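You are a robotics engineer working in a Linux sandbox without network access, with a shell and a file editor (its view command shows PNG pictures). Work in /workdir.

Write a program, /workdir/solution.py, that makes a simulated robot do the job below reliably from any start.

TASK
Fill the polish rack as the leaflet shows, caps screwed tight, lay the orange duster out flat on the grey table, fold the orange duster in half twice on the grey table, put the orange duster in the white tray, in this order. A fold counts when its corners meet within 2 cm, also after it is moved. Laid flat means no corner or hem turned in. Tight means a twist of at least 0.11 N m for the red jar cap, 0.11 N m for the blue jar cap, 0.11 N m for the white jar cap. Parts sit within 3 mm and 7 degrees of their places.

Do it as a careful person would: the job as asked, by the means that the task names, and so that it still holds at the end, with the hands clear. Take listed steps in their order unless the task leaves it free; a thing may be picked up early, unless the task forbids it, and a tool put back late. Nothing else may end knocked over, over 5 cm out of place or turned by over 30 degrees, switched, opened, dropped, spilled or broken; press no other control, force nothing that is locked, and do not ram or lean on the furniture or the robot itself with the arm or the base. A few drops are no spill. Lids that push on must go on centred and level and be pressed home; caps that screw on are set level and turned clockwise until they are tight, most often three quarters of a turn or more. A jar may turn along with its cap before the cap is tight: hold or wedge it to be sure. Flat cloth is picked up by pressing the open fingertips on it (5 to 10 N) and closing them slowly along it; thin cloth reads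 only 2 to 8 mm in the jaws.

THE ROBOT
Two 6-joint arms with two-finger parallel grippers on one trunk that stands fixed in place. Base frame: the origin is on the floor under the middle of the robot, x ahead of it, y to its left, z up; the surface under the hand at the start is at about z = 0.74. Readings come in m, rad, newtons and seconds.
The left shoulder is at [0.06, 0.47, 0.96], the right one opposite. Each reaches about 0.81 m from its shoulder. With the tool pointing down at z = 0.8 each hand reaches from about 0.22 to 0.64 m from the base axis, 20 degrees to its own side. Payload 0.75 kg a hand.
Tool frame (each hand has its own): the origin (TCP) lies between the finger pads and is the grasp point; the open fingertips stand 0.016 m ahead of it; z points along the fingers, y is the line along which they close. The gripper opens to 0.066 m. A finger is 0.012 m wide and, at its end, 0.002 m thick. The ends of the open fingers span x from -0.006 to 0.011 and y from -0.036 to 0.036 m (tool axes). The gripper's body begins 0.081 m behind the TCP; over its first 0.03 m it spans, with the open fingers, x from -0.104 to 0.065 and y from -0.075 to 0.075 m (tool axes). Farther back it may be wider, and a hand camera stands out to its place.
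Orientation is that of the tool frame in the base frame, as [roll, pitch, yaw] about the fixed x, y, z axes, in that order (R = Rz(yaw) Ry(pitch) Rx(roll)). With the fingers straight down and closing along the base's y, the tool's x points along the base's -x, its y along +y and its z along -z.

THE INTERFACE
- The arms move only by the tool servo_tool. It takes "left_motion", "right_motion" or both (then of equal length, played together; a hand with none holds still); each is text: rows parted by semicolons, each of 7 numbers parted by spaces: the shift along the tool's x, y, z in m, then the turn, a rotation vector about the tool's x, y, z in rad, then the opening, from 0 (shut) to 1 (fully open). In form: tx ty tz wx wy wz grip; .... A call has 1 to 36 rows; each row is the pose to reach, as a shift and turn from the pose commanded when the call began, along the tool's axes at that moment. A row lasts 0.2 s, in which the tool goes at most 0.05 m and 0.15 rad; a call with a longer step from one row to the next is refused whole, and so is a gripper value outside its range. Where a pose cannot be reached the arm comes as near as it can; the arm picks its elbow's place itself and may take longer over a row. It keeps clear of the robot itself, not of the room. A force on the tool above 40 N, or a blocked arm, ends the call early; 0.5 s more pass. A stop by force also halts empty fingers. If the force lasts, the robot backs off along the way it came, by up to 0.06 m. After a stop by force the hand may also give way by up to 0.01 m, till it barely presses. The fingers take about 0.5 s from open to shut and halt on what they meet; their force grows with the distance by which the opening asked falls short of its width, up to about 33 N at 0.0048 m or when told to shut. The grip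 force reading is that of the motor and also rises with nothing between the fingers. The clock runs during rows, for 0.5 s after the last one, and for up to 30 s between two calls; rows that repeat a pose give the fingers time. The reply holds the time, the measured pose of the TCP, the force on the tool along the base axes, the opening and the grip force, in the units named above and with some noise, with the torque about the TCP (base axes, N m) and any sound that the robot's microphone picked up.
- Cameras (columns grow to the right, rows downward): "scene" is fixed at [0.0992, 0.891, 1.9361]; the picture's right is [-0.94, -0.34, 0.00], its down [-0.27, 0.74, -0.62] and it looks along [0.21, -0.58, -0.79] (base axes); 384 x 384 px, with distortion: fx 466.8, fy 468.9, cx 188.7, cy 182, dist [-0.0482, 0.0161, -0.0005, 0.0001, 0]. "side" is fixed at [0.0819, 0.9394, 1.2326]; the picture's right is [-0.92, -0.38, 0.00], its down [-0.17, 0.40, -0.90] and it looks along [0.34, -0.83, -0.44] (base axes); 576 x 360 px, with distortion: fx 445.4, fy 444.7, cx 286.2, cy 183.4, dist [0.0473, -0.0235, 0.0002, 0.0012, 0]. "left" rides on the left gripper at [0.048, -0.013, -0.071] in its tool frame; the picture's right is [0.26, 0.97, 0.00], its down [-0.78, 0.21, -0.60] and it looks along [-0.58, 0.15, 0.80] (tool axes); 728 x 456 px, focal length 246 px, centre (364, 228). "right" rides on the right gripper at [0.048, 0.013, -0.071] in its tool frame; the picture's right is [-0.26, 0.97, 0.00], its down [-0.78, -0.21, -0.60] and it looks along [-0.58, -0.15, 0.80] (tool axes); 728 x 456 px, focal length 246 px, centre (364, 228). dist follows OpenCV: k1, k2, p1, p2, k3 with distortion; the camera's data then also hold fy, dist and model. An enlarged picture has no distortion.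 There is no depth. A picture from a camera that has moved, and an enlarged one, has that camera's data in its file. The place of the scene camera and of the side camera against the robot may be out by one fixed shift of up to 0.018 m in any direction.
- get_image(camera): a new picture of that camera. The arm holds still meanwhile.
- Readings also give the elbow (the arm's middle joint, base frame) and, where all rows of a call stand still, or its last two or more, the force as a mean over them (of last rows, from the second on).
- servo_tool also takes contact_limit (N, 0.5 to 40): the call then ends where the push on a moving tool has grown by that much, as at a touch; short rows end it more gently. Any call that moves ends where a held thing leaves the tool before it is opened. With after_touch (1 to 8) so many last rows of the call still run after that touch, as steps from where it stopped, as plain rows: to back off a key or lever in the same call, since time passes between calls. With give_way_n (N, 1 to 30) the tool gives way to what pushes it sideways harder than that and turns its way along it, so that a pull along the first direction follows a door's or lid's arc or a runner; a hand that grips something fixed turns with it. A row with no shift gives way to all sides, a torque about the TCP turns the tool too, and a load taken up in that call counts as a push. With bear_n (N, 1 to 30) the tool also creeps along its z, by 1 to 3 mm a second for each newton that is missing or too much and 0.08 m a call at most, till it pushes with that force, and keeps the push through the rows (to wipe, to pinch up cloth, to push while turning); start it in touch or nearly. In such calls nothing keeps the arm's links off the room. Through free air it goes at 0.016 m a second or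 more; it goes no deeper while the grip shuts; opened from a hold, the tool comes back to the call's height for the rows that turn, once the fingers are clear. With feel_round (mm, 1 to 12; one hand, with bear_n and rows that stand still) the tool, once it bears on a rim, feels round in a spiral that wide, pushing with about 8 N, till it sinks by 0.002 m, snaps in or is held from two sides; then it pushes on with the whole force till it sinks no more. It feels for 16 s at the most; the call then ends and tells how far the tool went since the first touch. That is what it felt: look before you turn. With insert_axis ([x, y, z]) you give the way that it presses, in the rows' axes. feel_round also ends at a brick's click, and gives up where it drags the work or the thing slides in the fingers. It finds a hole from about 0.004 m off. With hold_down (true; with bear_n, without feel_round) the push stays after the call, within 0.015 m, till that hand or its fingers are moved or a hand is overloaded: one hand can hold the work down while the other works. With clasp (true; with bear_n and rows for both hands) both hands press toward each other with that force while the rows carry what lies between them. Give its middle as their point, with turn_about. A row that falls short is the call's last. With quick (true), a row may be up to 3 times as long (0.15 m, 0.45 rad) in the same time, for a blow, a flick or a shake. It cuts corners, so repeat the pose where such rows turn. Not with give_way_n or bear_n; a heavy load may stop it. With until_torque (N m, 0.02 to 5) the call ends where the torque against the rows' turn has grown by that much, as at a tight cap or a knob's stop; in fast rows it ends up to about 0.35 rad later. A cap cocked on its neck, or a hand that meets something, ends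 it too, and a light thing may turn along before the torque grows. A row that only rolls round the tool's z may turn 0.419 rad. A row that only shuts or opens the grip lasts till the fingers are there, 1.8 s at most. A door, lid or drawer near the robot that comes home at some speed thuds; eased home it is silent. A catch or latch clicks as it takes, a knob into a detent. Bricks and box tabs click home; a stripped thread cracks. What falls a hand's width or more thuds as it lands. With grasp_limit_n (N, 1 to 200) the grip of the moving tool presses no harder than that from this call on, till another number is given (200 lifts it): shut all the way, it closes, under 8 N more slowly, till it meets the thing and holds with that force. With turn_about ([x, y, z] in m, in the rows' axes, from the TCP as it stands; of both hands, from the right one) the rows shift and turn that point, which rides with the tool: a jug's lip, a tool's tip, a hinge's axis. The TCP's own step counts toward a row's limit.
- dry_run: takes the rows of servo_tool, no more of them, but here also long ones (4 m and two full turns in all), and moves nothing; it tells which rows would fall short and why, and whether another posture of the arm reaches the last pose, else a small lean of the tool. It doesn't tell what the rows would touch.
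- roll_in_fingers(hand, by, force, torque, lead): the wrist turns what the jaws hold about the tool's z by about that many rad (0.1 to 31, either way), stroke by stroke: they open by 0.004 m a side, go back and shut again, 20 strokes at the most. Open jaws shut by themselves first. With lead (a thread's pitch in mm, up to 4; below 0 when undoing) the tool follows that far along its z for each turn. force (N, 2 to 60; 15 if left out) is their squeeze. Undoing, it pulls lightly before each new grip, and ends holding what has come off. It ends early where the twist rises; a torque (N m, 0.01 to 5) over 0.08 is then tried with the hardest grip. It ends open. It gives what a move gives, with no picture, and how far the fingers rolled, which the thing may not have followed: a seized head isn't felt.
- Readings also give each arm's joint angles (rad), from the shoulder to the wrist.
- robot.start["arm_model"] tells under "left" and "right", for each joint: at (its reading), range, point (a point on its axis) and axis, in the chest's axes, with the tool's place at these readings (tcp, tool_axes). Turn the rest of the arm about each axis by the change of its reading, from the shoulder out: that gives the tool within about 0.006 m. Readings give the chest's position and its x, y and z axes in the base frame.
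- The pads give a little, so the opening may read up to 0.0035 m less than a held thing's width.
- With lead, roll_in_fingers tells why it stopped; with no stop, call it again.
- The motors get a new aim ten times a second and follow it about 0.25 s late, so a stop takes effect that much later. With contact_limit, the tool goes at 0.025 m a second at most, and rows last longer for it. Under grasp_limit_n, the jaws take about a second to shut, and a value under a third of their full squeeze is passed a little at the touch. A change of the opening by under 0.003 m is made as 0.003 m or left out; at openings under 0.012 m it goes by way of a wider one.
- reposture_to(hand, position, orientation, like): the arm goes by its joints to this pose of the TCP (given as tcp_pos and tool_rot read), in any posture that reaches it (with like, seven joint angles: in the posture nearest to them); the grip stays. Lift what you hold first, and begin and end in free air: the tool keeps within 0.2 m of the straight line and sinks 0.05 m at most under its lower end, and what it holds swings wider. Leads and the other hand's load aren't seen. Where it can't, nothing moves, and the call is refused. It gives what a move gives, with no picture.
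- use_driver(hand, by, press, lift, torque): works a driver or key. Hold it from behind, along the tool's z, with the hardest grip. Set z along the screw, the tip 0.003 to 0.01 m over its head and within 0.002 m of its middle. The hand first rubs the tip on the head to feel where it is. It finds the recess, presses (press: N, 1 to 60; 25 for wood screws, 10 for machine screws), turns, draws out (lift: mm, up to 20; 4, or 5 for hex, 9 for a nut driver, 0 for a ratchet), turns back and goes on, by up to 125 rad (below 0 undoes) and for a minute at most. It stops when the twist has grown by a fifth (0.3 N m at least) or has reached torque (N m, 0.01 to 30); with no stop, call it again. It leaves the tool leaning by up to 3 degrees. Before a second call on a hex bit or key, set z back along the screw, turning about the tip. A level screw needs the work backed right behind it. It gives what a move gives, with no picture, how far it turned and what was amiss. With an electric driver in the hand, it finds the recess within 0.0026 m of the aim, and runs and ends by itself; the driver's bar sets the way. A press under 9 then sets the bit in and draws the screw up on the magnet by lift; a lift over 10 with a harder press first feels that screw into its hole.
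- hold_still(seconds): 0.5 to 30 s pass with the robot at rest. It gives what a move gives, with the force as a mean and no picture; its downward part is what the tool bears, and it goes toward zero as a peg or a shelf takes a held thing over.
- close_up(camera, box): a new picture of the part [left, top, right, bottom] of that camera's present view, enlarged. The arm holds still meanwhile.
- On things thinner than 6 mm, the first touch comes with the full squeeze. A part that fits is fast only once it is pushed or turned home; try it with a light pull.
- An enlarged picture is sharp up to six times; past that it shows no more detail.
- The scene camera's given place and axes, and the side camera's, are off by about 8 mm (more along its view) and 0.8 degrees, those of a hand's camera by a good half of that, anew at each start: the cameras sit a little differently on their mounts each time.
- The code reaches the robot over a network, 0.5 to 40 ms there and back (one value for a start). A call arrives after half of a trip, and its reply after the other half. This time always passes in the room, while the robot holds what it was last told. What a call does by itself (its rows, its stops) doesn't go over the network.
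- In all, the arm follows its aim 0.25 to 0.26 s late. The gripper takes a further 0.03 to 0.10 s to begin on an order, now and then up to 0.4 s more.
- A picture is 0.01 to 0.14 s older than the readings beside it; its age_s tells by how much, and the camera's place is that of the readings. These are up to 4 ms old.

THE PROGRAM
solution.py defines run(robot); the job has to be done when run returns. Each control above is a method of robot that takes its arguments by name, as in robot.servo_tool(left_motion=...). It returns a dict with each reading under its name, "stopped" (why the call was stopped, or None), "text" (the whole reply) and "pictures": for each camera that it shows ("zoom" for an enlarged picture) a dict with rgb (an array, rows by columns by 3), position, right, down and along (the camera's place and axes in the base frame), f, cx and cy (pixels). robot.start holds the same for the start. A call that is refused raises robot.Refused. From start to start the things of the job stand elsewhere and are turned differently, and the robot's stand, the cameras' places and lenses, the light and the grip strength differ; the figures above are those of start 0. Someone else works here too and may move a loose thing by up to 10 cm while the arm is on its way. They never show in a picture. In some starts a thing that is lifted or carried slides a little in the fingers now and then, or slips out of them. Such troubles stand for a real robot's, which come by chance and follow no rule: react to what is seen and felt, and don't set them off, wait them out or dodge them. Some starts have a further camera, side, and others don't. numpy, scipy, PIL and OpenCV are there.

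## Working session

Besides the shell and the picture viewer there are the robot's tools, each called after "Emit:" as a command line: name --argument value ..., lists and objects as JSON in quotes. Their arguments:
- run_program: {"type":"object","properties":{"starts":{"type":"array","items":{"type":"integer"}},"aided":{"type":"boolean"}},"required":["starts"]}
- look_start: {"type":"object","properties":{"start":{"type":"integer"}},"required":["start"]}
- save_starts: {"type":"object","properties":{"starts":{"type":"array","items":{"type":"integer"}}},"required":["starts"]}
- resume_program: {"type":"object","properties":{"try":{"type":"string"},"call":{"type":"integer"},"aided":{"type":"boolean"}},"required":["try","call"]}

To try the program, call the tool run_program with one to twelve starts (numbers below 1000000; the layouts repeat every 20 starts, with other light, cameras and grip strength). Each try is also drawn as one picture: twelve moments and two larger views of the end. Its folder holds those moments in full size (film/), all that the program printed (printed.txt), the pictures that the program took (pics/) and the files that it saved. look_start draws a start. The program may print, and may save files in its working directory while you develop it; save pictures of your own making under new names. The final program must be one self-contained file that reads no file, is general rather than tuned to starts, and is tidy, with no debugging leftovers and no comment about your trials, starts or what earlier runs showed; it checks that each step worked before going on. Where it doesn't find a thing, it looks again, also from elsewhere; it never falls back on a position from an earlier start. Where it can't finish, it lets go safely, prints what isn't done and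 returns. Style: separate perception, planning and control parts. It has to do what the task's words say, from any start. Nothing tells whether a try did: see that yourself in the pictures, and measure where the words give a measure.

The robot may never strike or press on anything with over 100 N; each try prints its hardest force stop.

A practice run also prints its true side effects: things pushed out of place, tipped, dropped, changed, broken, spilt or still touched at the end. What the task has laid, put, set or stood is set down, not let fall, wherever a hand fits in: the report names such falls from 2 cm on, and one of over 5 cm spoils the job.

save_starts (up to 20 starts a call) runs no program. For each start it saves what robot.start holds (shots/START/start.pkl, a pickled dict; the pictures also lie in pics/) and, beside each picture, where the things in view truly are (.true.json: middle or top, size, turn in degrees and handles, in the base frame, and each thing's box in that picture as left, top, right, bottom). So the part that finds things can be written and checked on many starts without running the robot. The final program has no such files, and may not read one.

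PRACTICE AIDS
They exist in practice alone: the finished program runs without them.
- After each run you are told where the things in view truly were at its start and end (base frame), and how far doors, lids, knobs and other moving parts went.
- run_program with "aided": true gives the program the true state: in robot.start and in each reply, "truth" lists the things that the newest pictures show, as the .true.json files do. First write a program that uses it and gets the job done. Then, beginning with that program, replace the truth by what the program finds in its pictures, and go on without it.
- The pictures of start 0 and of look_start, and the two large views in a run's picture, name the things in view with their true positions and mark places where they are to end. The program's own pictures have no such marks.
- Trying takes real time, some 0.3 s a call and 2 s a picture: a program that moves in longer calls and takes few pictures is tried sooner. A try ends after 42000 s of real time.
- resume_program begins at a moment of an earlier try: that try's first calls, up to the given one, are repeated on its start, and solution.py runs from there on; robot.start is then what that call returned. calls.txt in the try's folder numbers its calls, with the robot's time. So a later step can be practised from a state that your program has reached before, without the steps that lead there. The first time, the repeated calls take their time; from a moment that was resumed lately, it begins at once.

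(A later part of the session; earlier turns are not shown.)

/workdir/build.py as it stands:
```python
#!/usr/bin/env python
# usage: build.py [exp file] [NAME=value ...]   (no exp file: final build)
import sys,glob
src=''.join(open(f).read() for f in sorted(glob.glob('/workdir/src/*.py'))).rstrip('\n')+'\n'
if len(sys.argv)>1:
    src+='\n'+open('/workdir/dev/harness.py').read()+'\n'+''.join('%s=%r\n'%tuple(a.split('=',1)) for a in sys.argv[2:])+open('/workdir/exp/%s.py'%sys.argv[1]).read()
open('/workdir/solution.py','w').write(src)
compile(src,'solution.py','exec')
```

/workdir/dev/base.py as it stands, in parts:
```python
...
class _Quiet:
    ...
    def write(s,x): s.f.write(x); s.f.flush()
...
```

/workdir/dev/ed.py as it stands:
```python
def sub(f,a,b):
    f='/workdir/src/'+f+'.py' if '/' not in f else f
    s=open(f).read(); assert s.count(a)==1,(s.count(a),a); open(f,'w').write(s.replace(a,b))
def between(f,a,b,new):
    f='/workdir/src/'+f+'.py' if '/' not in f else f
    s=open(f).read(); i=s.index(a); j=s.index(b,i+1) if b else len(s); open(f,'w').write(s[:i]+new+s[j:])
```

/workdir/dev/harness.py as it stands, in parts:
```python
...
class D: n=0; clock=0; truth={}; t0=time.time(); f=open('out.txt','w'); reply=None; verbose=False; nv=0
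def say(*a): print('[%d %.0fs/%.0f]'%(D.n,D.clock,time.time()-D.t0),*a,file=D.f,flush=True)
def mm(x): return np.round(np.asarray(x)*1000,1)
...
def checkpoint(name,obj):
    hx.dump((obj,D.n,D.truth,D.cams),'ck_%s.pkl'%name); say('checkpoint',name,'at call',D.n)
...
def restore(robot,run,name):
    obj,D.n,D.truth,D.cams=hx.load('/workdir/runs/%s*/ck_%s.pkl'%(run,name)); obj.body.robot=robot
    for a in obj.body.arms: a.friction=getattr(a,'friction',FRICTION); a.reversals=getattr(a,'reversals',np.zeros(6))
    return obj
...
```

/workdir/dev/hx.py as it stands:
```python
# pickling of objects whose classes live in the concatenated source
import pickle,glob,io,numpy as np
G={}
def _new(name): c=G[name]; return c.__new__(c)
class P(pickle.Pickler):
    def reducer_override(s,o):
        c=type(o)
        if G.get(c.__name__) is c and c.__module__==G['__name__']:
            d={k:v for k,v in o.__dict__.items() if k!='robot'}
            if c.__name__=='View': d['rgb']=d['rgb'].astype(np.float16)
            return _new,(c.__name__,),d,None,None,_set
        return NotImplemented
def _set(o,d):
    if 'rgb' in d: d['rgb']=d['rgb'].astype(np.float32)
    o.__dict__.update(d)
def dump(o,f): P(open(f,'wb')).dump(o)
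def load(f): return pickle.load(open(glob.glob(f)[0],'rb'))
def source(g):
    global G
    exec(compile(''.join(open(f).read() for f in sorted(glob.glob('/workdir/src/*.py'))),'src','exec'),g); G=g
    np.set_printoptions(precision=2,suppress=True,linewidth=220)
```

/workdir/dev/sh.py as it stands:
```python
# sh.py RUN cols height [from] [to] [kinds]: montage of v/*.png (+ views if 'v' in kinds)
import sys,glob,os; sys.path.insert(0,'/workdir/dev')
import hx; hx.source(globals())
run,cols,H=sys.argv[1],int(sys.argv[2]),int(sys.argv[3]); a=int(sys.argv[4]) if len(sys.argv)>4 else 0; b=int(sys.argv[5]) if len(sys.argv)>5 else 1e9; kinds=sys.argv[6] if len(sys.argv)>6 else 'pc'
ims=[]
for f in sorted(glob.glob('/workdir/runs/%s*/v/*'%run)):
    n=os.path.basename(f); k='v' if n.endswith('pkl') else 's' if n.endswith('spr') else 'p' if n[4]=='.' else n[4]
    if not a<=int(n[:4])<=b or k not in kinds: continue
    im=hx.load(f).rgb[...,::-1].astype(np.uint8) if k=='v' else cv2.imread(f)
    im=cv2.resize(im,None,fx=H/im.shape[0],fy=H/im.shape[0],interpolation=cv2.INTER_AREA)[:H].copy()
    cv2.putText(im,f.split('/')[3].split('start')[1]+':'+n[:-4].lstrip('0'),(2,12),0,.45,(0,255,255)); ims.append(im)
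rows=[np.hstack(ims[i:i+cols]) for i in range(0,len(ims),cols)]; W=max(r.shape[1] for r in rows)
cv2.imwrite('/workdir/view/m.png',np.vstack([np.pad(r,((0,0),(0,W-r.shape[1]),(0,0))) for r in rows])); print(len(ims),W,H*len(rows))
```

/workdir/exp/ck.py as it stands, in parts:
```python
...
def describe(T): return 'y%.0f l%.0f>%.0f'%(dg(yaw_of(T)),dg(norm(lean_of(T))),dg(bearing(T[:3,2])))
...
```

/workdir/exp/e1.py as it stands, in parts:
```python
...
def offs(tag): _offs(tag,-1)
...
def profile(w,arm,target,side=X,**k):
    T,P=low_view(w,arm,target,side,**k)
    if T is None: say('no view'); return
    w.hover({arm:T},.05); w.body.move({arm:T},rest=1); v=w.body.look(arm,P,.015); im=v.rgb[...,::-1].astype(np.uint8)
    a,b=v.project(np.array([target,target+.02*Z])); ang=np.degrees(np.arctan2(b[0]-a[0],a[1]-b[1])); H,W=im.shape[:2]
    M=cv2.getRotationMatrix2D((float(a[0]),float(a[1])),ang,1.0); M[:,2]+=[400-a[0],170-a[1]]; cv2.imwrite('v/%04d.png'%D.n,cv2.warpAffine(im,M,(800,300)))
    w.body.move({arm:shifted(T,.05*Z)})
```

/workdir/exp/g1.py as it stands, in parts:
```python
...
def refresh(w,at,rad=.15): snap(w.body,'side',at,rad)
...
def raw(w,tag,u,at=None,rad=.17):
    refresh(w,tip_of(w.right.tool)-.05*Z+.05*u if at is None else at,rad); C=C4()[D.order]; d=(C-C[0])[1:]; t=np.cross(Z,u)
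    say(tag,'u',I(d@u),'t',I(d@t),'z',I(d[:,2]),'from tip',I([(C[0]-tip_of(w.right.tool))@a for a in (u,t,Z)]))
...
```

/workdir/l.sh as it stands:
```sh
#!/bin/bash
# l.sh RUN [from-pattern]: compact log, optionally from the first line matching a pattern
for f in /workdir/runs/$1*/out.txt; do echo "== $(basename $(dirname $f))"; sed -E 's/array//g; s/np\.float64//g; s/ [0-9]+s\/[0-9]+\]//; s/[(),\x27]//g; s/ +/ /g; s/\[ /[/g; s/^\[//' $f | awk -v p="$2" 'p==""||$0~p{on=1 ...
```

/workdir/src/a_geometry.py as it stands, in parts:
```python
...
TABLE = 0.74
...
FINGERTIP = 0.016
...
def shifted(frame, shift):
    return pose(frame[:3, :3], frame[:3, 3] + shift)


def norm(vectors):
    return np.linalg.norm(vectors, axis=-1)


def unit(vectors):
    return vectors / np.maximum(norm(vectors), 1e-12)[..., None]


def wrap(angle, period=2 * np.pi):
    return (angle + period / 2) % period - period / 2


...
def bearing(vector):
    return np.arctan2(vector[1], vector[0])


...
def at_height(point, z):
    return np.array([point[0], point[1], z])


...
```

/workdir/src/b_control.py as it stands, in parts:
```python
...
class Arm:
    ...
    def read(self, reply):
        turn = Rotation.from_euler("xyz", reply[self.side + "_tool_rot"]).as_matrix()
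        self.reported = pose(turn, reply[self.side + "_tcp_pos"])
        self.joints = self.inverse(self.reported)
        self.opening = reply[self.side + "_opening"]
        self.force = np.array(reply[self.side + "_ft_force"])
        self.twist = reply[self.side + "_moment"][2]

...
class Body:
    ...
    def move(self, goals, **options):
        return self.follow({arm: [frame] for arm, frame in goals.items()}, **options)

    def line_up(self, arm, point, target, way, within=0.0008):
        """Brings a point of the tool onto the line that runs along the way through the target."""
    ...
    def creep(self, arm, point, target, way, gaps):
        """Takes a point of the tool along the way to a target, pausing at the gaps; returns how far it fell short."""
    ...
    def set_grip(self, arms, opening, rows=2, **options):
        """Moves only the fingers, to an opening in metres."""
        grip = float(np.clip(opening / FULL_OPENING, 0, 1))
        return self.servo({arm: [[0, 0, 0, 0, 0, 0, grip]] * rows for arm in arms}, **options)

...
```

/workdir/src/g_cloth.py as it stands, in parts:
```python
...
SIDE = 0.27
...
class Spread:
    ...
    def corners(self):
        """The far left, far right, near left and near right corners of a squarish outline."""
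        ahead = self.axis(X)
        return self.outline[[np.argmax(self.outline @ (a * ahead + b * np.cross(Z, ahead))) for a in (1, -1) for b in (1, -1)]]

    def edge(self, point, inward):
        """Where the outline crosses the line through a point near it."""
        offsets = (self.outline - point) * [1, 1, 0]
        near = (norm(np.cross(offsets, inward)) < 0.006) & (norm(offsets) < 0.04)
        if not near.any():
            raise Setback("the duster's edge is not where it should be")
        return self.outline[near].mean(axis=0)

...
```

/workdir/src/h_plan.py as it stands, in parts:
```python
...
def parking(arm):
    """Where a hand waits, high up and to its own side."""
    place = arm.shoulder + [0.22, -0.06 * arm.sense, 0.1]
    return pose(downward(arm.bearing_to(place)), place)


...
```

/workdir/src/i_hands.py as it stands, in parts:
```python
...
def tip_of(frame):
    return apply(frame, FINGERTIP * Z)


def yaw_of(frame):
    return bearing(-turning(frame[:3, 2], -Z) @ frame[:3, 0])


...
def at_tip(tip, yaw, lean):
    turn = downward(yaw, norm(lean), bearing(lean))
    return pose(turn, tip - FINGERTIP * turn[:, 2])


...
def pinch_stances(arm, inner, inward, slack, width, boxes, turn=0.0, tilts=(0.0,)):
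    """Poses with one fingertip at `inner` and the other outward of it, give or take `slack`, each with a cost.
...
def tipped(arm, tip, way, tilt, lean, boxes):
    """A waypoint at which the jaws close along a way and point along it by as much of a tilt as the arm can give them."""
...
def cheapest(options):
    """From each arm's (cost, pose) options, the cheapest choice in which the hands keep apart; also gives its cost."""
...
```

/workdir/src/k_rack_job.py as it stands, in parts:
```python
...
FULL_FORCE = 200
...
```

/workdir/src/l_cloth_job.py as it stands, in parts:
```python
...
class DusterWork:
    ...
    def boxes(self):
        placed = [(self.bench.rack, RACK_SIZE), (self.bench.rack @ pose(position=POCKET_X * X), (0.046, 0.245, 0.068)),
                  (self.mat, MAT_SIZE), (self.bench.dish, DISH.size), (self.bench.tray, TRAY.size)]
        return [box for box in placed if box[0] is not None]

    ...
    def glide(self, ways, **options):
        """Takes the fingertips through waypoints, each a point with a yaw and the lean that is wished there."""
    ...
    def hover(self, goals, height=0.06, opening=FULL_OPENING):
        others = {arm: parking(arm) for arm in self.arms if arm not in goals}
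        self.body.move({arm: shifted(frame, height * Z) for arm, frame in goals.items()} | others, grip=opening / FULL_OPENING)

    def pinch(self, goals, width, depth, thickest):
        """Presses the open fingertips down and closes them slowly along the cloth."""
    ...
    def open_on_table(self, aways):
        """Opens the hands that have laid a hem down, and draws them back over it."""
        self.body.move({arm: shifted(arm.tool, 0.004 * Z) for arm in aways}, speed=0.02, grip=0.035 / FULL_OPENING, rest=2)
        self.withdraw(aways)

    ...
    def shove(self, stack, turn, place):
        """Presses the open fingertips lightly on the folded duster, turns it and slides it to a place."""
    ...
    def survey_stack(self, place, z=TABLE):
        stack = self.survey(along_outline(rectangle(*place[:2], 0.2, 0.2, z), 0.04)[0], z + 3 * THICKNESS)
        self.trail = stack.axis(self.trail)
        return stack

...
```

```bash
cd /workdir && ./l.sh 081 && python dev/sh.py 081 3 220
```

```text
== 081_start431
187 frame offset [-7 -6 0]
190 pressed y-7 l7>-96 [0 2 3] [3.1 4.5 4.3]
191 call servo_tool {} stopped in row 3 right hand: the held thing left the tool; the commanded pose is now the measured one []
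192 OFFS closed 19.1 out [-4 -8 -27] side [6 0 -11] z [-1 4 10 28] MAX 41 29 top 0.783
194 OFFS after out [-4 -3 -23] side [6 2 -3] z [0 3 12 26] MAX 35 23 top 0.783
203 pressed y-7 l7>-95 [1 1 2] [-6.5 -6.1 4.6]
205 OFFS closed 18.3 out [-3 -10 -31] side [6 1 -8] z [0 4 11 30] MAX 44 32 top 0.784
207 OFFS after out [-4 -1 -23] side [6 4 4] z [0 3 11 25] MAX 34 23 top 0.783
6 1295 440
```

View /workdir/view/m.png

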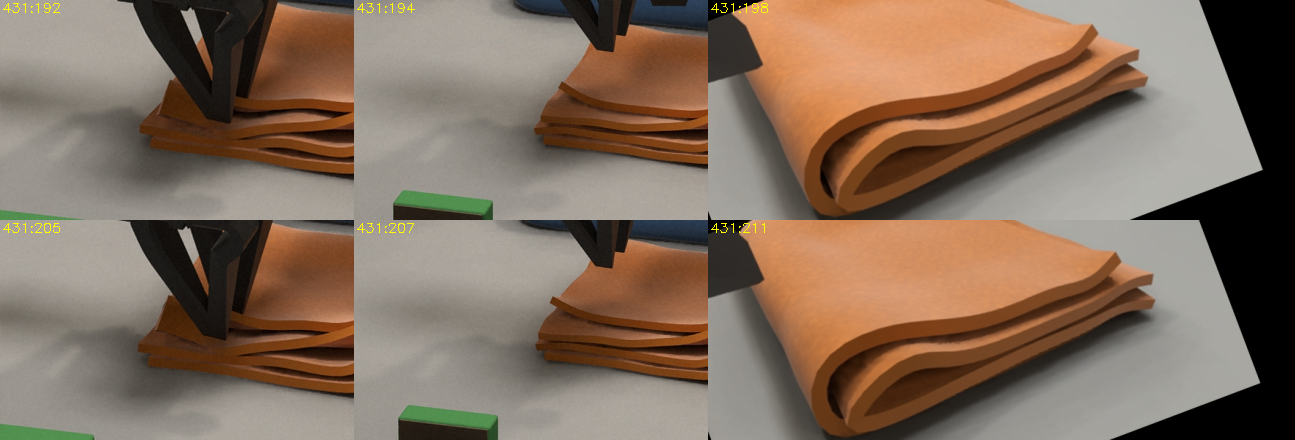

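```bash
cd /workdir && cat > exp/d9.py <<'EOF'
GA,GD,GW,GT,GZ,PY,PZ,RUN,N=.011,.009,.022,.6,-.005,.016,.002,71,2
exec(open('/workdir/exp/e1.py').read())
def main(robot):
    w=restore(robot,'%03d_start431'%RUN,'f2'); D.order=w.order; arm=w.right; C=C4()[w.order]; FL,FR,NL,NR=w.sp.corners()
    off=at_height(FL-[C[:,0].max()-.003,C[:,1].max()-.001,0],0); out=-unit((FR+NR-FL-NL)*[1,1,0]); near=np.cross(Z,out)
    for k in range(int(N)):
        c=C4()[w.order][3]+off; tip=c+GA*near-GD*out+GZ*Z; G=at_tip(*tipped(arm,tip,out,-GT,.2,w.boxes())); ax=G[:3,2]; w.hover({arm:shifted(G,-.03*ax)},.03,GW)
        w.body.move({arm:shifted(G,-.022*ax)},speed=.06,rest=1); w.body.line_up(arm,FINGERTIP*Z,tip,ax,.0012); w.body.creep(arm,FINGERTIP*Z,tip,ax,[.008,0,0]); refresh(w,tip,.08)
        w.body.set_grip([arm],0,3,grasp_limit_n=FULL_FORCE); say('open',mm(arm.opening),describe(arm.tool),I(tip_of(arm.tool)-tip)); refresh(w,tip,.08); offs('gripped')
        w.body.move({arm:shifted(arm.tool,PY*out+PZ*Z)},speed=.03,rest=2); refresh(w,tip,.08); offs('pulled %s'%I(tip_of(arm.tool)-tip))
        w.body.set_grip([arm],.02); w.body.move({arm:shifted(arm.tool,-.03*ax+.01*out)},speed=.05); w.body.move({arm:shifted(arm.tool,.05*Z)})
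        profile(w,arm,at_height((FL+FR)/2,TABLE+.008),X-Y); refresh(w,tip,.08); offs('after')
EOF
./build.py d9
```

```text
(no output)
```

Emit:
resume_program --try "071_start431" --call 187 --aided true

```text
start 431: the program ran to its end; ended at 479 s after 10 calls; force stops 0; side effects: wash tub was pushed out of place; duster is still touched; picture: runs/082_start431/film.png
truly, at the start (base frame, m): coarse compound jar middle [0.485, 0.348, 0.773], turned -90.0 degrees; fine compound jar middle [0.485, 0.286, 0.773], turned -90.0 degrees; finish compound jar middle [0.356, 0.437, 0.77], turned 83.0 degrees; rough sanding block middle [0.45, 0.193, 0.774], turned -90.0 degrees; smooth sanding block middle [0.45, 0.239, 0.774], turned -90.0 degrees; red jar cap middle [0.415, 0.286, 0.753], turned 90.0 degrees; blue jar cap middle [0.415, 0.41, 0.753], turned 90.0 degrees; white jar cap middle [0.415, 0.348, 0.753], turned 90.0 degrees; orange duster middle [0.405, -0.29, 0.764], its own corners [[0.418, -0.272, 0.747], [0.478, -0.351, 0.75], [0.454, -0.255, 0.789], [0.313, -0.179, 0.782]], 32% lying open; grey table top [0.648, -0.005, 0.74], turned -90.0 degrees; linen tray top [0.695, -0.361, 0.744], turned -99.0 degrees; blue dish middle [0.432, -0.297, 0.755], turned -90.0 degrees; hard rubber board middle [0.51, 0.305, 0.743], turned -90.0 degrees; beech polish rack middle [0.58, 0.305, 0.759], turned -90.0 degrees; white tray middle [0.695, -0.361, 0.752], turned -99.0 degrees
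truly, at the end (base frame, m): coarse compound jar middle [0.485, 0.348, 0.773], turned -90.0 degrees; fine compound jar middle [0.485, 0.286, 0.773], turned -90.0 degrees; finish compound jar middle [0.356, 0.437, 0.77], turned 83.0 degrees; rough sanding block middle [0.45, 0.193, 0.774], turned -90.0 degrees; smooth sanding block middle [0.45, 0.239, 0.774], turned -90.0 degrees; red jar cap middle [0.415, 0.286, 0.753], turned 90.0 degrees; blue jar cap middle [0.415, 0.41, 0.753], turned 90.0 degrees; white jar cap middle [0.415, 0.348, 0.753], turned 90.0 degrees; orange duster middle [0.389, -0.104, 0.752], its own corners [[0.459, -0.044, 0.743], [0.465, -0.047, 0.747], [0.459, -0.046, 0.756], [0.451, -0.064, 0.762]], 27% lying open; grey table top [0.648, -0.005, 0.74], turned -90.0 degrees; linen tray top [0.695, -0.361, 0.744], turned -99.0 degrees; blue dish middle [0.431, -0.355, 0.755], turned -91.0 degrees; hard rubber board middle [0.51, 0.305, 0.743], turned -90.0 degrees; beech polish rack middle [0.58, 0.305, 0.759], turned -90.0 degrees; white tray middle [0.695, -0.361, 0.752], turned -99.0 degrees; polish leaflet middle [0.875, -0.005, 0.873], turned -90.0 degrees
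```

```bash
cd /workdir && ./l.sh 082 && python dev/sh.py 082 5 170
```

```text
== 082_start431
196 open 0.0 y-6 l21>-64 [0 0 0]
197 OFFS gripped out [-2 -2 -21] side [6 0 -5] z [0 4 13 19] MAX 29 22 top 0.783
197 EXC Setbackthe right hand cannot reach [0.4 -0. 0.8] [main 2222 move 334 follow 325]
2 548 170
```

View /workdir/view/m.png

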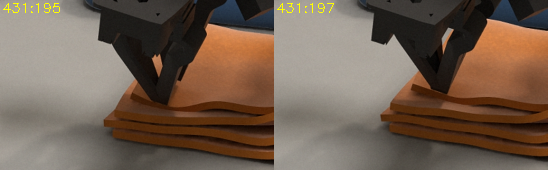

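```bash
cd /workdir && cat >> exp/e1.py <<'EOF'
def to_mine(w,P):
    T=D.truth; A=np.array([T['beech polish rack']['centre'][:2],T['blue dish']['centre'][:2]]); B=np.array([w.bench.rack[:2,3],w.bench.dish[:2,3]])
    a,b=A[:,0]+1j*A[:,1],B[:,0]+1j*B[:,1]; k=(b[1]-b[0])/(a[1]-a[0]); P=np.array(P,float); q=b[0]+k*(P[...,0]+1j*P[...,1]-a[0]); return np.stack([q.real,q.imag,P[...,2]],-1)
EOF
python - <<'EOF'
exec(open('/workdir/dev/ed.py').read())
s=open('/workdir/exp/d9.py').read()
s=s.replace("arm=w.right;","arm=w.left;").replace("c=C4()[w.order][3]+off;","c=to_mine(w,C4()[w.order][3]); say('corner',I(c),I(FL));").replace("X-Y); refresh","X-Y); refresh").replace("profile(w,arm,","w.body.move({arm:parking(arm)}); profile(w,w.right,").replace("GZ,PY,PZ,RUN,N=.011,.009,.022,.6,-.005,.016,.002,71,2","GZ,PY,PZ,RUN,N=.011,.008,.028,.7,-.004,.016,.002,71,2")
open('/workdir/exp/d9.py','w').write(s)
EOF
./build.py d9
```

```text
(no output)
```

Emit:
resume_program --try "071_start431" --call 187 --aided true

```text
start 431: the program ran to its end; ended at 527 s after 40 calls; force stops 0; side effects: wash tub was pushed out of place; picture: runs/083_start431/film.png
truly, at the start (base frame, m): coarse compound jar middle [0.485, 0.348, 0.773], turned -90.0 degrees; fine compound jar middle [0.485, 0.286, 0.773], turned -90.0 degrees; finish compound jar middle [0.356, 0.437, 0.77], turned 83.0 degrees; rough sanding block middle [0.45, 0.193, 0.774], turned -90.0 degrees; smooth sanding block middle [0.45, 0.239, 0.774], turned -90.0 degrees; red jar cap middle [0.415, 0.286, 0.753], turned 90.0 degrees; blue jar cap middle [0.415, 0.41, 0.753], turned 90.0 degrees; white jar cap middle [0.415, 0.348, 0.753], turned 90.0 degrees; orange duster middle [0.405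, -0.29, 0.764], its own corners [[0.418, -0.272, 0.747], [0.478, -0.351, 0.75], [0.454, -0.255, 0.789], [0.313, -0.179, 0.782]], 32% lying open; grey table top [0.648, -0.005, 0.74], turned -90.0 degrees; linen tray top [0.695, -0.361, 0.744], turned -99.0 degrees; blue dish middle [0.432, -0.297, 0.755], turned -90.0 degrees; hard rubber board middle [0.51, 0.305, 0.743], turned -90.0 degrees; beech polish rack middle [0.58, 0.305, 0.759], turned -90.0 degrees; white tray middle [0.695, -0.361, 0.752], turned -99.0 degrees
truly, at the end (base frame, m): coarse compound jar middle [0.485, 0.348, 0.773], turned -90.0 degrees; fine compound jar middle [0.485, 0.286, 0.773], turned -90.0 degrees; finish compound jar middle [0.356, 0.437, 0.77], turned 83.0 degrees; rough sanding block middle [0.45, 0.193, 0.774], turned -90.0 degrees; smooth sanding block middle [0.45, 0.239, 0.774], turned -90.0 degrees; red jar cap middle [0.415, 0.286, 0.753], turned 90.0 degrees; blue jar cap middle [0.415, 0.41, 0.753], turned 90.0 degrees; white jar cap middle [0.415, 0.348, 0.753], turned 90.0 degrees; orange duster middle [0.402, -0.08, 0.752], its own corners [[0.459, -0.005, 0.743], [0.465, -0.008, 0.747], [0.46, -0.006, 0.755], [0.461, -0.025, 0.766]], 28% lying open; grey table top [0.648, -0.005, 0.74], turned -90.0 degrees; linen tray top [0.695, -0.361, 0.744], turned -99.0 degrees; blue dish middle [0.431, -0.355, 0.755], turned -91.0 degrees; white tray middle [0.695, -0.361, 0.752], turned -99.0 degrees; polish leaflet middle [0.875, -0.005, 0.873], turned -90.0 degrees
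```

```bash
cd /workdir && ./l.sh 083 && python dev/sh.py 083 5 170
```

```text
== 083_start431
187 corner [445 -53 767] [452 -39 752]
194 open 2.7 y-2 l43>-80 [1 -2 2]
195 OFFS gripped out [-3 -2 -24] side [6 1 -3] z [0 4 12 23] MAX 34 25 top 0.784
197 OFFS pulled [2 13 1] out [-3 -1 -24] side [6 1 -2] z [0 4 12 23] MAX 33 24 top 0.783
207 OFFS after out [-3 -1 -19] side [6 1 -1] z [0 4 13 23] MAX 30 19 top 0.784
207 corner [449 -40 766] [452 -39 752]
214 open 2.7 y-3 l42>-79 [2 -1 2]
215 OFFS gripped out [-3 -1 -21] side [6 0 0] z [0 4 12 23] MAX 31 21 top 0.783
217 OFFS pulled [6 15 1] out [-2 0 -21] side [6 1 0] z [0 4 12 22] MAX 30 21 top 0.783
227 OFFS after out [-3 -1 -20] side [6 1 0] z [0 4 12 23] MAX 31 20 top 0.783
10 1549 340
```

View /workdir/view/m.png

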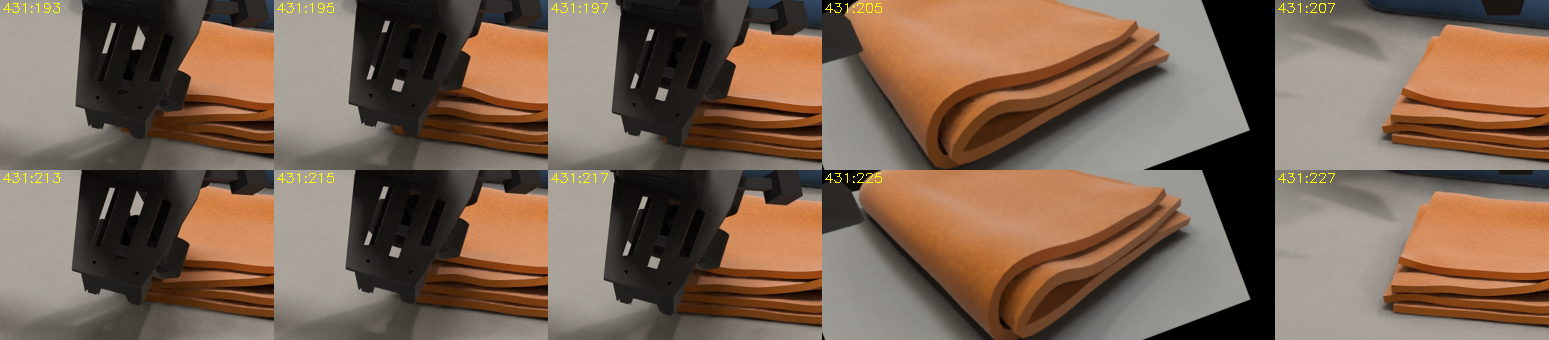

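```bash
cd /workdir
for r in 049 050 053 054 064; do ./l.sh $r | cut -c1-190 | tail -12; done; cat exp/f3.py | head -40
```

```text
== 049_start431
165 end [y-139 l31>-28 [353 74 756] 2.7 y131 l18>32 [332 -178 756] 3.5]
173 survey v2 a0.52 [132 133 276 266] at [1 0] z [18 10 0 5] 0.53
173 fold_once FOLD1 top-bottom LR [[17 -6 18] [13 -1 5]]
173 drag seen {r: [15 -4] l: [9 0]} true [8 3] [10 -2]
173 checkpoint f1 at call 173
174 left y-6 l17>-6
178 open 9.7
182 end [y-6 l42>-96 [393 40 770] 9.0]
189 survey v2 a0.25 [135 124 132 121] at [12 87] z [0 0 0 0] 0.25
189 OFFS fold2 out [10 -29 -77] near [2 -14 -71] z [8 0 0 0] max 114 top 0.789
190 checkpoint f2 at call 190
== 050_start435
143 end [y-139 l25>-77 [306 16 762] 3.4 y132 l32>72 [297 -215 765] 3.1]
156 survey v2 a0.50 [132 129 271 261] at [-9 21] z [1 -2 1 -2] 0.51
156 fold_once FOLD1 top-bottom LR [[7 -11 18] [-8 11 19]]
156 drag seen {l: [6 1]} true [26 19] [-29 27]
156 checkpoint f1 at call 156
157 left y-18 l23>-18
161 open 9.3
165 end [y-19 l41>-108 [356 -9 768] 9.0]
172 survey v2 a0.26 [133 137 119 124] at [21 94] z [0 4 18 4] 0.26
172 OFFS fold2 out [30 25 -51] near [-16 -13 -26] z [18 4 0 0] max 82 top 0.784
173 checkpoint f2 at call 173
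151 [y-96 l12>-96 y84 l17>84]
156 open [5.5 7. ] miss [[0 0 11] [-1 0 14]] [4 4]
162 end [y-90 l29>-25 [321 90 756] 4.7 y90 l19>65 [322 -115 757] 3.9]
168 survey v2 a0.49 [116 129 270 271] at [1 36] z [3 12 1 0] 0.49
168 FOLD1 [[8 -1 2] [7 1 12]]
169 checkpoint f1 at call 169
170 y-2 l0>0
175 open 9.0 miss [[0 -1 11]] -4
179 end [y0 l41>-90 [375 101 763] 8.2]
185 survey v2 a0.29 [126 136 138 140] at [2 92] z [15 15 0 0] 0.3
185 OFFS fold2 out [13 11 -18] near [22 35 34] z [15 3 0 0] max 41 top 0.781
186 checkpoint f2 at call 186
127 [y-93 l17>-93 y87 l12>87]
132 open [5.3 7.4] miss [[0 1 12] [-1 0 10]] [3 5]
138 end [y-90 l27>-38 [313 41 754] 5.0 y90 l19>67 [315 -162 757] 3.7]
144 survey v2 a0.50 [125 130 272 268] at [41 36] z [5 17 0 1] 0.5
144 FOLD1 [[5 -2 5] [5 -3 16]]
145 checkpoint f1 at call 145
146 y0 l29>0
152 open 8.4 miss [[0 -1 13]] -5
156 end [y0 l43>-89 [371 42 786] 7.7]
162 survey v2 a0.28 [131 146 124 135] at [21 129] z [25 25 0 7] 0.29
162 OFFS fold2 out [16 14 -14] near [41 39 24] z [25 7 0 0] max 48 top 0.787
163 checkpoint f2 at call 163
173 survey v2 a0.49 [116 128 271 270] at [2 35] z [3 12 1 0] 0.49
187 l 0.024 0.034 0.28 0 [[[-1 2 1] 65.9] [[10 18 -1] 5.1] [[2 20 66] 3.9] [[6 3 0] 35.1]]
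191 survey v2 a0.51 [133 132 268 276] at [-2 40] z [3 12 0 0] 0.51
191 the left hand cannot pinch at [0.4 0.1 0.7]
197 survey v2 a0.50 [133 128 270 272] at [-2 37] z [3 12 0 0] 0.51
201 call servo_tool {} stopped in row 3 left hand: the force on the tool passed its limit at 40 N the readings are from after the stop; the commanded pose is now the measured one []
203 call servo_tool {} stopped in row 8 left hand: the force on the tool passed its limit at 40 N the readings are from after the stop; the commanded pose is now the measured one []
212 l 0 0.04 0.9 0.04 [[[6 3 0] 38.6] [[0 2 0] 38.6] [[5 3 0] 0.0] [[5 3 0] 0.0] [[4 3 0] 35.1]]
217 survey v2 a0.50 [133 127 271 274] at [-1 39] z [3 12 0 0] 0.51
231 l 0.03 0.045 0.28 0 [[[4 3 0] 65.9] [[8 13 0] 8.2] [[-3 15 67] 5.5] [[5 4 0] 35.1]]
236 survey v2 a0.50 [133 129 267 272] at [2 48] z [4 12 0 0] 0.51
251 l 0 0.03 0.75 0.035 [[[5 4 0] 27.3] [[1 7 -1] 28.5] [[0 7 -1] 0.0] [[4 5 0] 0.0] [[4 5 0] 35.1]]
exec(open('/workdir/exp/f2.py').read())
LAY=[(.20,.15,.3),(.16,.128,.45),(.11,.10,.6),(.07,.075,.8),(.035,.047,1),(0,.02,1)]
def lay(w,arms,end,way,turn,lean,pics,lay=None,dz=0):
    tips={a:tip_of(a.tool) for a in arms}; mid=sum(tips.values())/len(tips); yaws={a:yaw_of(a.tool) for a in arms}
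    def wp(a,c,l): return (within_reach(a,c+rot(turn*Z)@((tips[a]-mid)*[1,1,0])),yaws[a]+turn,-l*lean*way+(len(arms)>1)*.3*a.sense*Y)
    lay=lay or LAY
    w.glide({a:[(at_height(tips[a],TABLE+z),yaws[a],lean_of(a.tool)) for z in(.06,.15)] for a in arms},speed=.1); w.check_hold(arms)
    w.glide({a:[wp(a,end-lay[0][0]*way+(lay[0][1]+.01)*Z,lay[0][2])] for a in arms},speed=.12,rest=2)
    if pics: snap(w.body,'side',end-lay[0][0]*way+.07*Z,.2)
    w.glide({a:[wp(a,end-d*way+(z+dz)*Z,l) for d,z,l in lay] for a in arms},speed=.1)
    w.open_on_table({a:way for a in arms})
def ridge1(w,sp,e=0,width=.042,depth=.004,half=.105,lean=.7,pics=1):
    FL,FR,NL,NR=sp.corners(); l,r=(FL+NL)/2,(FR+NR)/2; left=unit(l-r); away=np.cross(left,Z); c=at_height((l+r)/2+e*away,TABLE); turn=wrap(-bearing(away))
    G=cheapest({a:pinch_stances(a,c-a.sense*half*left+width/2*away,away,0,width,w.boxes(),turn) for a in w.arms})[0]; w.hover(G); say([describe(g) for g in G.values()])
    w.pinch(G,width,depth,.012); say('open',mm([a.opening for a in G]),'miss',D.miss,[I((tip_of(a.tool)-c)@away) for a in G])
    end=np.array([max(.315,w.mat[0,3]-.18),w.mat[1,3]-.145-.17,TABLE])
    lay(w,list(G),end,-X,turn,lean,pics,dz=-.004)
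    sp=w.survey(along_outline(rectangle(end[0]+.06,end[1],.18,.3,TABLE),.05)[0],TABLE+.008); label(); w.lay=D.lay; say('FOLD1',pairs1())
    if pics: snap(w.body,'side',end+.06*X,.2)
    return sp
def ridge2(w,sp,e=0,width=.06,along=0,depth=.002,lean=.7,pics=1,**k):
    FL,FR,NL,NR=sp.corners(); way=unit(FL+NL-FR-NR); away=np.cross(way,Z); arm=w.left
    p=at_height((FL+FR)/2-(.065-along)*away+e*way,TABLE)
    G=cheapest({arm:pinch_stances(arm,p+width/2*way,way,0,width,w.boxes())})[0]; w.hover(G); say(describe(G[arm]))
    w.pinch(G,width,depth,.03); say('open',mm(arm.opening),'miss',D.miss,I((tip_of(arm.tool)-p)@way))
    end=np.array([p[0],w.mat[1,3]-.145-.05,TABLE]); lay(w,[arm],end,Y,wrap(np.pi/2-bearing(way)),lean,pics,**k)
    sp=w.survey(along_outline(rectangle(end[0],end[1]-.055,.17,.17,TABLE),.04)[0],TABLE+.012); offs('fold2',-Y)
    if pics: snap(w.body,'side',end-.05*Y+.02*Z,.17)
    return sp
def _sv2(sp,w,*a,**k):
    chart_png(D.views,sp,(w.front[0]-.07,w.front[1]-.22),(w.front[0]+.37,w.front[1]+.22))
```

```bash
cd /workdir
for r in 056 068 069; do ./l.sh $r | cut -c1-150 | tail -9; done
cat > exp/d10.py <<'EOF'
HS,OFF,TILT,IN,W,RUN,JIG=(.07,.095,.115,.135),0.,.7,.039,.05,71,0
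exec(open('/workdir/exp/e1.py').read())
def air(w,stack,H):
    arm=w.right; t=w.trail; crease=stack.edge(stack.centre-SIDE/4*t+OFF*np.cross(Z,t),t)
    G=cheapest({arm:pinch_stances(arm,at_height(crease+IN*t,TABLE+.02),t,0,W,w.boxes(),0,(TILT,TILT-.1,TILT-.2))})[0]; w.hover(G); w.pinch(G,W,.002,.02)
    tip,yaw=at_height(tip_of(arm.tool),TABLE),yaw_of(arm.tool); top=tip+1.1*H*t+H*Z
    w.glide({arm:[(tip+s*1.1*H*t+(np.sin(s*np.pi/2)*H+.02*(1-s))*Z,yaw,TILT*t) for s in(.15,.4,.7,1)]},speed=.08,rest=3)
    if JIG: w.glide({arm:[(top+d*JIG*t,yaw,TILT*t) for d in(1,-1,1,-1,0)]},speed=.2,rest=2)
    refresh(w,top-H/2*Z,.13); raw(w,'air%d'%I(H),t,top-H/2*Z,.13)
    w.glide({arm:[(top-1.5*H*s*t-(H-.022)*s**1.15*Z,yaw,TILT*t) for s in(.2,.4,.6,.8,1)]},speed=.08)
    w.open_on_table({arm:-t}); return top-(1.5*H-.055)*t
def main(robot):
    w=restore(robot,'%03d_start431'%RUN,'f2'); D.order=w.order; D.pics=0; place=np.array([.42,-.075,TABLE])
    w.shove(w.sp,np.pi/2-.1,place); w.trail=Y; w.sp=w.survey_stack(place); checkpoint('sh',w)
    for H in np.atleast_1d(HS):
        c=air(w,w.sp,H); w.sp=w.survey_stack(c)
        if norm((w.sp.centre-place)[:2])>.03: w.shove(w.sp,wrap(np.pi/2-.1-bearing(w.trail)),place); w.sp=w.survey_stack(place)
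EOF
./build.py d10
```

```text
196 y97 l29>7 open [9. 8.2]
199 end [y88 l36>0 [333 -101 768] 8.2]
205 survey v2 a0.30 [137 132 136 143] at [4 -52] z [0 7 0 13] 0.31
205 OFFS put out [14 39 27] side [-3 11 -2] z [0 0 7 13] MAX 41 40 top 0.77
206 checkpoint k1 at call 206
212 y84 l29>-6 open [9. 7.8]
214 end [y90 l36>1 [335 -97 767] 7.8]
220 survey v2 a0.29 [140 139 132 140] at [5 -53] z [0 7 0 15] 0.3
220 OFFS put out [12 27 26] side [5 29 4] z [0 0 7 15] MAX 40 40 top 0.776
208 pinched u [9 19 11] t [0 -5 14] z [4 19 20] from tip [114 -67 -12]
210 lifted u [20 30 35] t [-5 -14 -6] z [2 4 23] from tip [2 -28 -139]
210 open [7.8 7. ]
212 arrived u [18 28 33] t [-2 -10 -4] z [1 3 22] from tip [4 -20 -138]
214 laying u [32 38 31] t [-7 -12 -3] z [11 30 28] from tip [69 -22 -69]
216 laying u [34 43 32] t [-2 -2 4] z [7 23 22] from tip [103 -26 -24]
216 end y81 l42>-10 7.0
220 OFFS laid out [10 13 4] side [32 42 33] z [3 10 26 25] MAX 50 44 top 0.781
221 laid u [34 44 33] t [-2 -2 4] z [7 23 22] from tip [137 -49 -320]
211 y-22 l40>68
219 pinched u [7 17 11] t [1 -5 14] z [4 20 20] from tip [112 -75 -9]
221 tow u [8 17 8] t [-1 -6 11] z [4 19 19] from tip [107 -77 -42]
221 y y-9 l48>71 7.8
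223 tow u [3 8 -2] t [-6 -12 2] z [13 28 33] from tip [110 -73 -39]
223 y y-9 l43>74 7.4
225 tow u [-2 3 -3] t [-5 -12 5] z [5 20 20] from tip [114 -81 -24]
225 y y-8 l48>70 7.4
230 OFFS laid out [6 11 -4] side [-2 4 -3] z [4 9 24 24] MAX 23 17 top 0.778
```

Emit:
resume_program --try "071_start431" --call 187 --aided true

```text
start 431: the program ran to its end; ended at 515 s after 25 calls; force stops 0; side effects: wash tub was pushed out of place; picture: runs/084_start431/film.png
truly, at the start (base frame, m): coarse compound jar middle [0.485, 0.348, 0.773], turned -90.0 degrees; fine compound jar middle [0.485, 0.286, 0.773], turned -90.0 degrees; finish compound jar middle [0.356, 0.437, 0.77], turned 83.0 degrees; rough sanding block middle [0.45, 0.193, 0.774], turned -90.0 degrees; smooth sanding block middle [0.45, 0.239, 0.774], turned -90.0 degrees; red jar cap middle [0.415, 0.286, 0.753], turned 90.0 degrees; blue jar cap middle [0.415, 0.41, 0.753], turned 90.0 degrees; white jar cap middle [0.415, 0.348, 0.753], turned 90.0 degrees; orange duster middle [0.405, -0.29, 0.764], its own corners [[0.418, -0.272, 0.747], [0.478, -0.351, 0.75], [0.454, -0.255, 0.789], [0.313, -0.179, 0.782]], 32% lying open; grey table top [0.648, -0.005, 0.74], turned -90.0 degrees; linen tray top [0.695, -0.361, 0.744], turned -99.0 degrees; blue dish middle [0.432, -0.297, 0.755], turned -90.0 degrees; hard rubber board middle [0.51, 0.305, 0.743], turned -90.0 degrees; beech polish rack middle [0.58, 0.305, 0.759], turned -90.0 degrees; white tray middle [0.695, -0.361, 0.752], turned -99.0 degrees
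truly, at the end (base frame, m): coarse compound jar middle [0.485, 0.348, 0.773], turned -90.0 degrees; fine compound jar middle [0.485, 0.286, 0.773], turned -90.0 degrees; finish compound jar middle [0.356, 0.437, 0.77], turned 83.0 degrees; rough sanding block middle [0.45, 0.193, 0.774], turned -90.0 degrees; smooth sanding block middle [0.45, 0.239, 0.774], turned -90.0 degrees; red jar cap middle [0.415, 0.286, 0.753], turned 90.0 degrees; blue jar cap middle [0.415, 0.41, 0.753], turned 90.0 degrees; white jar cap middle [0.415, 0.348, 0.753], turned 90.0 degrees; orange duster middle [0.416, -0.098, 0.752], its own corners [[0.366, -0.018, 0.743], [0.37, -0.014, 0.746], [0.366, -0.023, 0.758], [0.386, -0.03, 0.767]], 28% lying open; grey table top [0.648, -0.005, 0.74], turned -90.0 degrees; linen tray top [0.695, -0.361, 0.744], turned -99.0 degrees; hard rubber board middle [0.51, 0.305, 0.743], turned -90.0 degrees; blue dish middle [0.431, -0.355, 0.755], turned -91.0 degrees; beech polish rack middle [0.58, 0.305, 0.759], turned -90.0 degrees
```

```bash
cd /workdir && ./l.sh 084 | grep -vE "survey|hold" | cut -c1-150 && python dev/sh.py 084 6 200
```

```text
== 084_start431
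197 OFFS stack out [-3 -2 -20] side [5 -1 -6] z [0 3 14 24] MAX 32 21 top 0.77
197 checkpoint sh at call 197
202 pinch [y-16 l40>74 8.6]
205 air70 u [5 -2 -3] t [-3 -1 -23] z [3 14 24] from tip [75 65 -66]
206 end [y-16 l32>71 24 8.2]
212 OFFS stack out [-3 -1 -22] side [5 -5 -6] z [0 3 15 24] MAX 33 23 top 0.771
212 EXC Setbackthe right hand cannot pinch at [0.4 -0.1 0.8] [main 2228 air 2217 pinch_stances 1351]
4 1044 200
```

View /workdir/view/m.png

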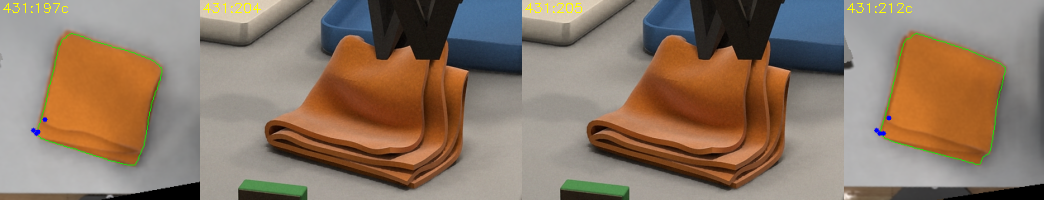

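```bash
cd /workdir && python - <<'EOF'
exec(open('/workdir/dev/ed.py').read())
f='/workdir/exp/d10.py'; s=open(f).read()
s=s.replace("(.07,.095,.115,.135)","(.098,.112,.124)").replace("top=tip+1.1*H*t+H*Z","top=tip+1.3*H*t+H*Z").replace("tip+s*1.1*H*t","tip+s*1.3*H*t").replace("refresh(w,top-H/2*Z,.13); raw","raw").replace("top-1.5*H*s*t","top-1.25*H*s*t").replace("(1.5*H-.055)","(1.25*H-.055)")
s=s.replace("w=restore(robot,'%03d_start431'%RUN,'f2');","w=restore(robot,'084_start431','sh');").replace("    w.shove(w.sp,np.pi/2-.1,place); w.trail=Y; w.sp=w.survey_stack(place); checkpoint('sh',w)\n","")
open(f,'w').write(s)
EOF
./build.py d10
```

```text
(no output)
```

Emit:
resume_program --try "084_start431" --call 197 --aided true

```text
start 431: the program ran to its end; ended at 576 s after 42 calls; force stops 0; side effects: wash tub was pushed out of place; picture: runs/085_start431/film.png
truly, at the start (base frame, m): coarse compound jar middle [0.485, 0.348, 0.773], turned -90.0 degrees; fine compound jar middle [0.485, 0.286, 0.773], turned -90.0 degrees; finish compound jar middle [0.356, 0.437, 0.77], turned 83.0 degrees; rough sanding block middle [0.45, 0.193, 0.774], turned -90.0 degrees; smooth sanding block middle [0.45, 0.239, 0.774], turned -90.0 degrees; red jar cap middle [0.415, 0.286, 0.753], turned 90.0 degrees; blue jar cap middle [0.415, 0.41, 0.753], turned 90.0 degrees; white jar cap middle [0.415, 0.348, 0.753], turned 90.0 degrees; orange duster middle [0.405, -0.29, 0.764], its own corners [[0.418, -0.272, 0.747], [0.478, -0.351, 0.75], [0.454, -0.255, 0.789], [0.313, -0.179, 0.782]], 32% lying open; grey table top [0.648, -0.005, 0.74], turned -90.0 degrees; linen tray top [0.695, -0.361, 0.744], turned -99.0 degrees; blue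 dish middle [0.432, -0.297, 0.755], turned -90.0 degrees; hard rubber board middle [0.51, 0.305, 0.743], turned -90.0 degrees; beech polish rack middle [0.58, 0.305, 0.759], turned -90.0 degrees; white tray middle [0.695, -0.361, 0.752], turned -99.0 degrees
truly, at the end (base frame, m): coarse compound jar middle [0.485, 0.348, 0.773], turned -90.0 degrees; fine compound jar middle [0.485, 0.286, 0.773], turned -90.0 degrees; finish compound jar middle [0.356, 0.437, 0.77], turned 83.0 degrees; rough sanding block middle [0.45, 0.193, 0.774], turned -90.0 degrees; smooth sanding block middle [0.45, 0.239, 0.774], turned -90.0 degrees; red jar cap middle [0.415, 0.286, 0.753], turned 90.0 degrees; blue jar cap middle [0.415, 0.41, 0.753], turned 90.0 degrees; white jar cap middle [0.415, 0.348, 0.753], turned 90.0 degrees; orange duster middle [0.418, -0.054, 0.752], its own corners [[0.358, 0.014, 0.743], [0.359, 0.027, 0.744], [0.352, 0.009, 0.755], [0.376, 0.005, 0.767]], 28% lying open; grey table top [0.648, -0.005, 0.74], turned -90.0 degrees; linen tray top [0.695, -0.361, 0.744], turned -99.0 degrees; hard rubber board middle [0.51, 0.305, 0.743], turned -90.0 degrees; beech polish rack middle [0.58, 0.305, 0.759], turned -90.0 degrees; blue dish middle [0.431, -0.355, 0.755], turned -91.0 degrees
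```

```bash
cd /workdir && ./l.sh 085 | grep -vE "survey|hold" | cut -c1-150 && python dev/sh.py 085 6 200
```

```text
== 085_start431
202 pinch [y-16 l40>74 8.6]
204 air98 u [6 -1 5] t [-3 -1 -21] z [4 11 20] from tip [48 72 -91]
205 end [y-16 l40>75 24 8.2]
211 OFFS stack out [-4 -2 -24] side [6 -4 -5] z [0 4 14 25] MAX 35 25 top 0.771
216 pinch [y-14 l40>76 8.2]
218 air112 u [8 -5 5] t [0 0 -18] z [3 13 21] from tip [27 71 -106]
219 end [y-15 l40>76 25 7.8]
225 OFFS stack out [-3 1 -21] side [7 -10 -13] z [0 4 13 25] MAX 35 27 top 0.772
230 pinch [y-11 l40>79 7.0]
232 air124 u [9 48 67] t [3 8 -14] z [0 17 28] from tip [-30 65 -119]
233 end [y-12 l41>79 24 7.0]
239 OFFS stack out [0 6 -19] side [13 -6 -7] z [0 1 12 24] MAX 36 28 top 0.774
6 1566 200
```

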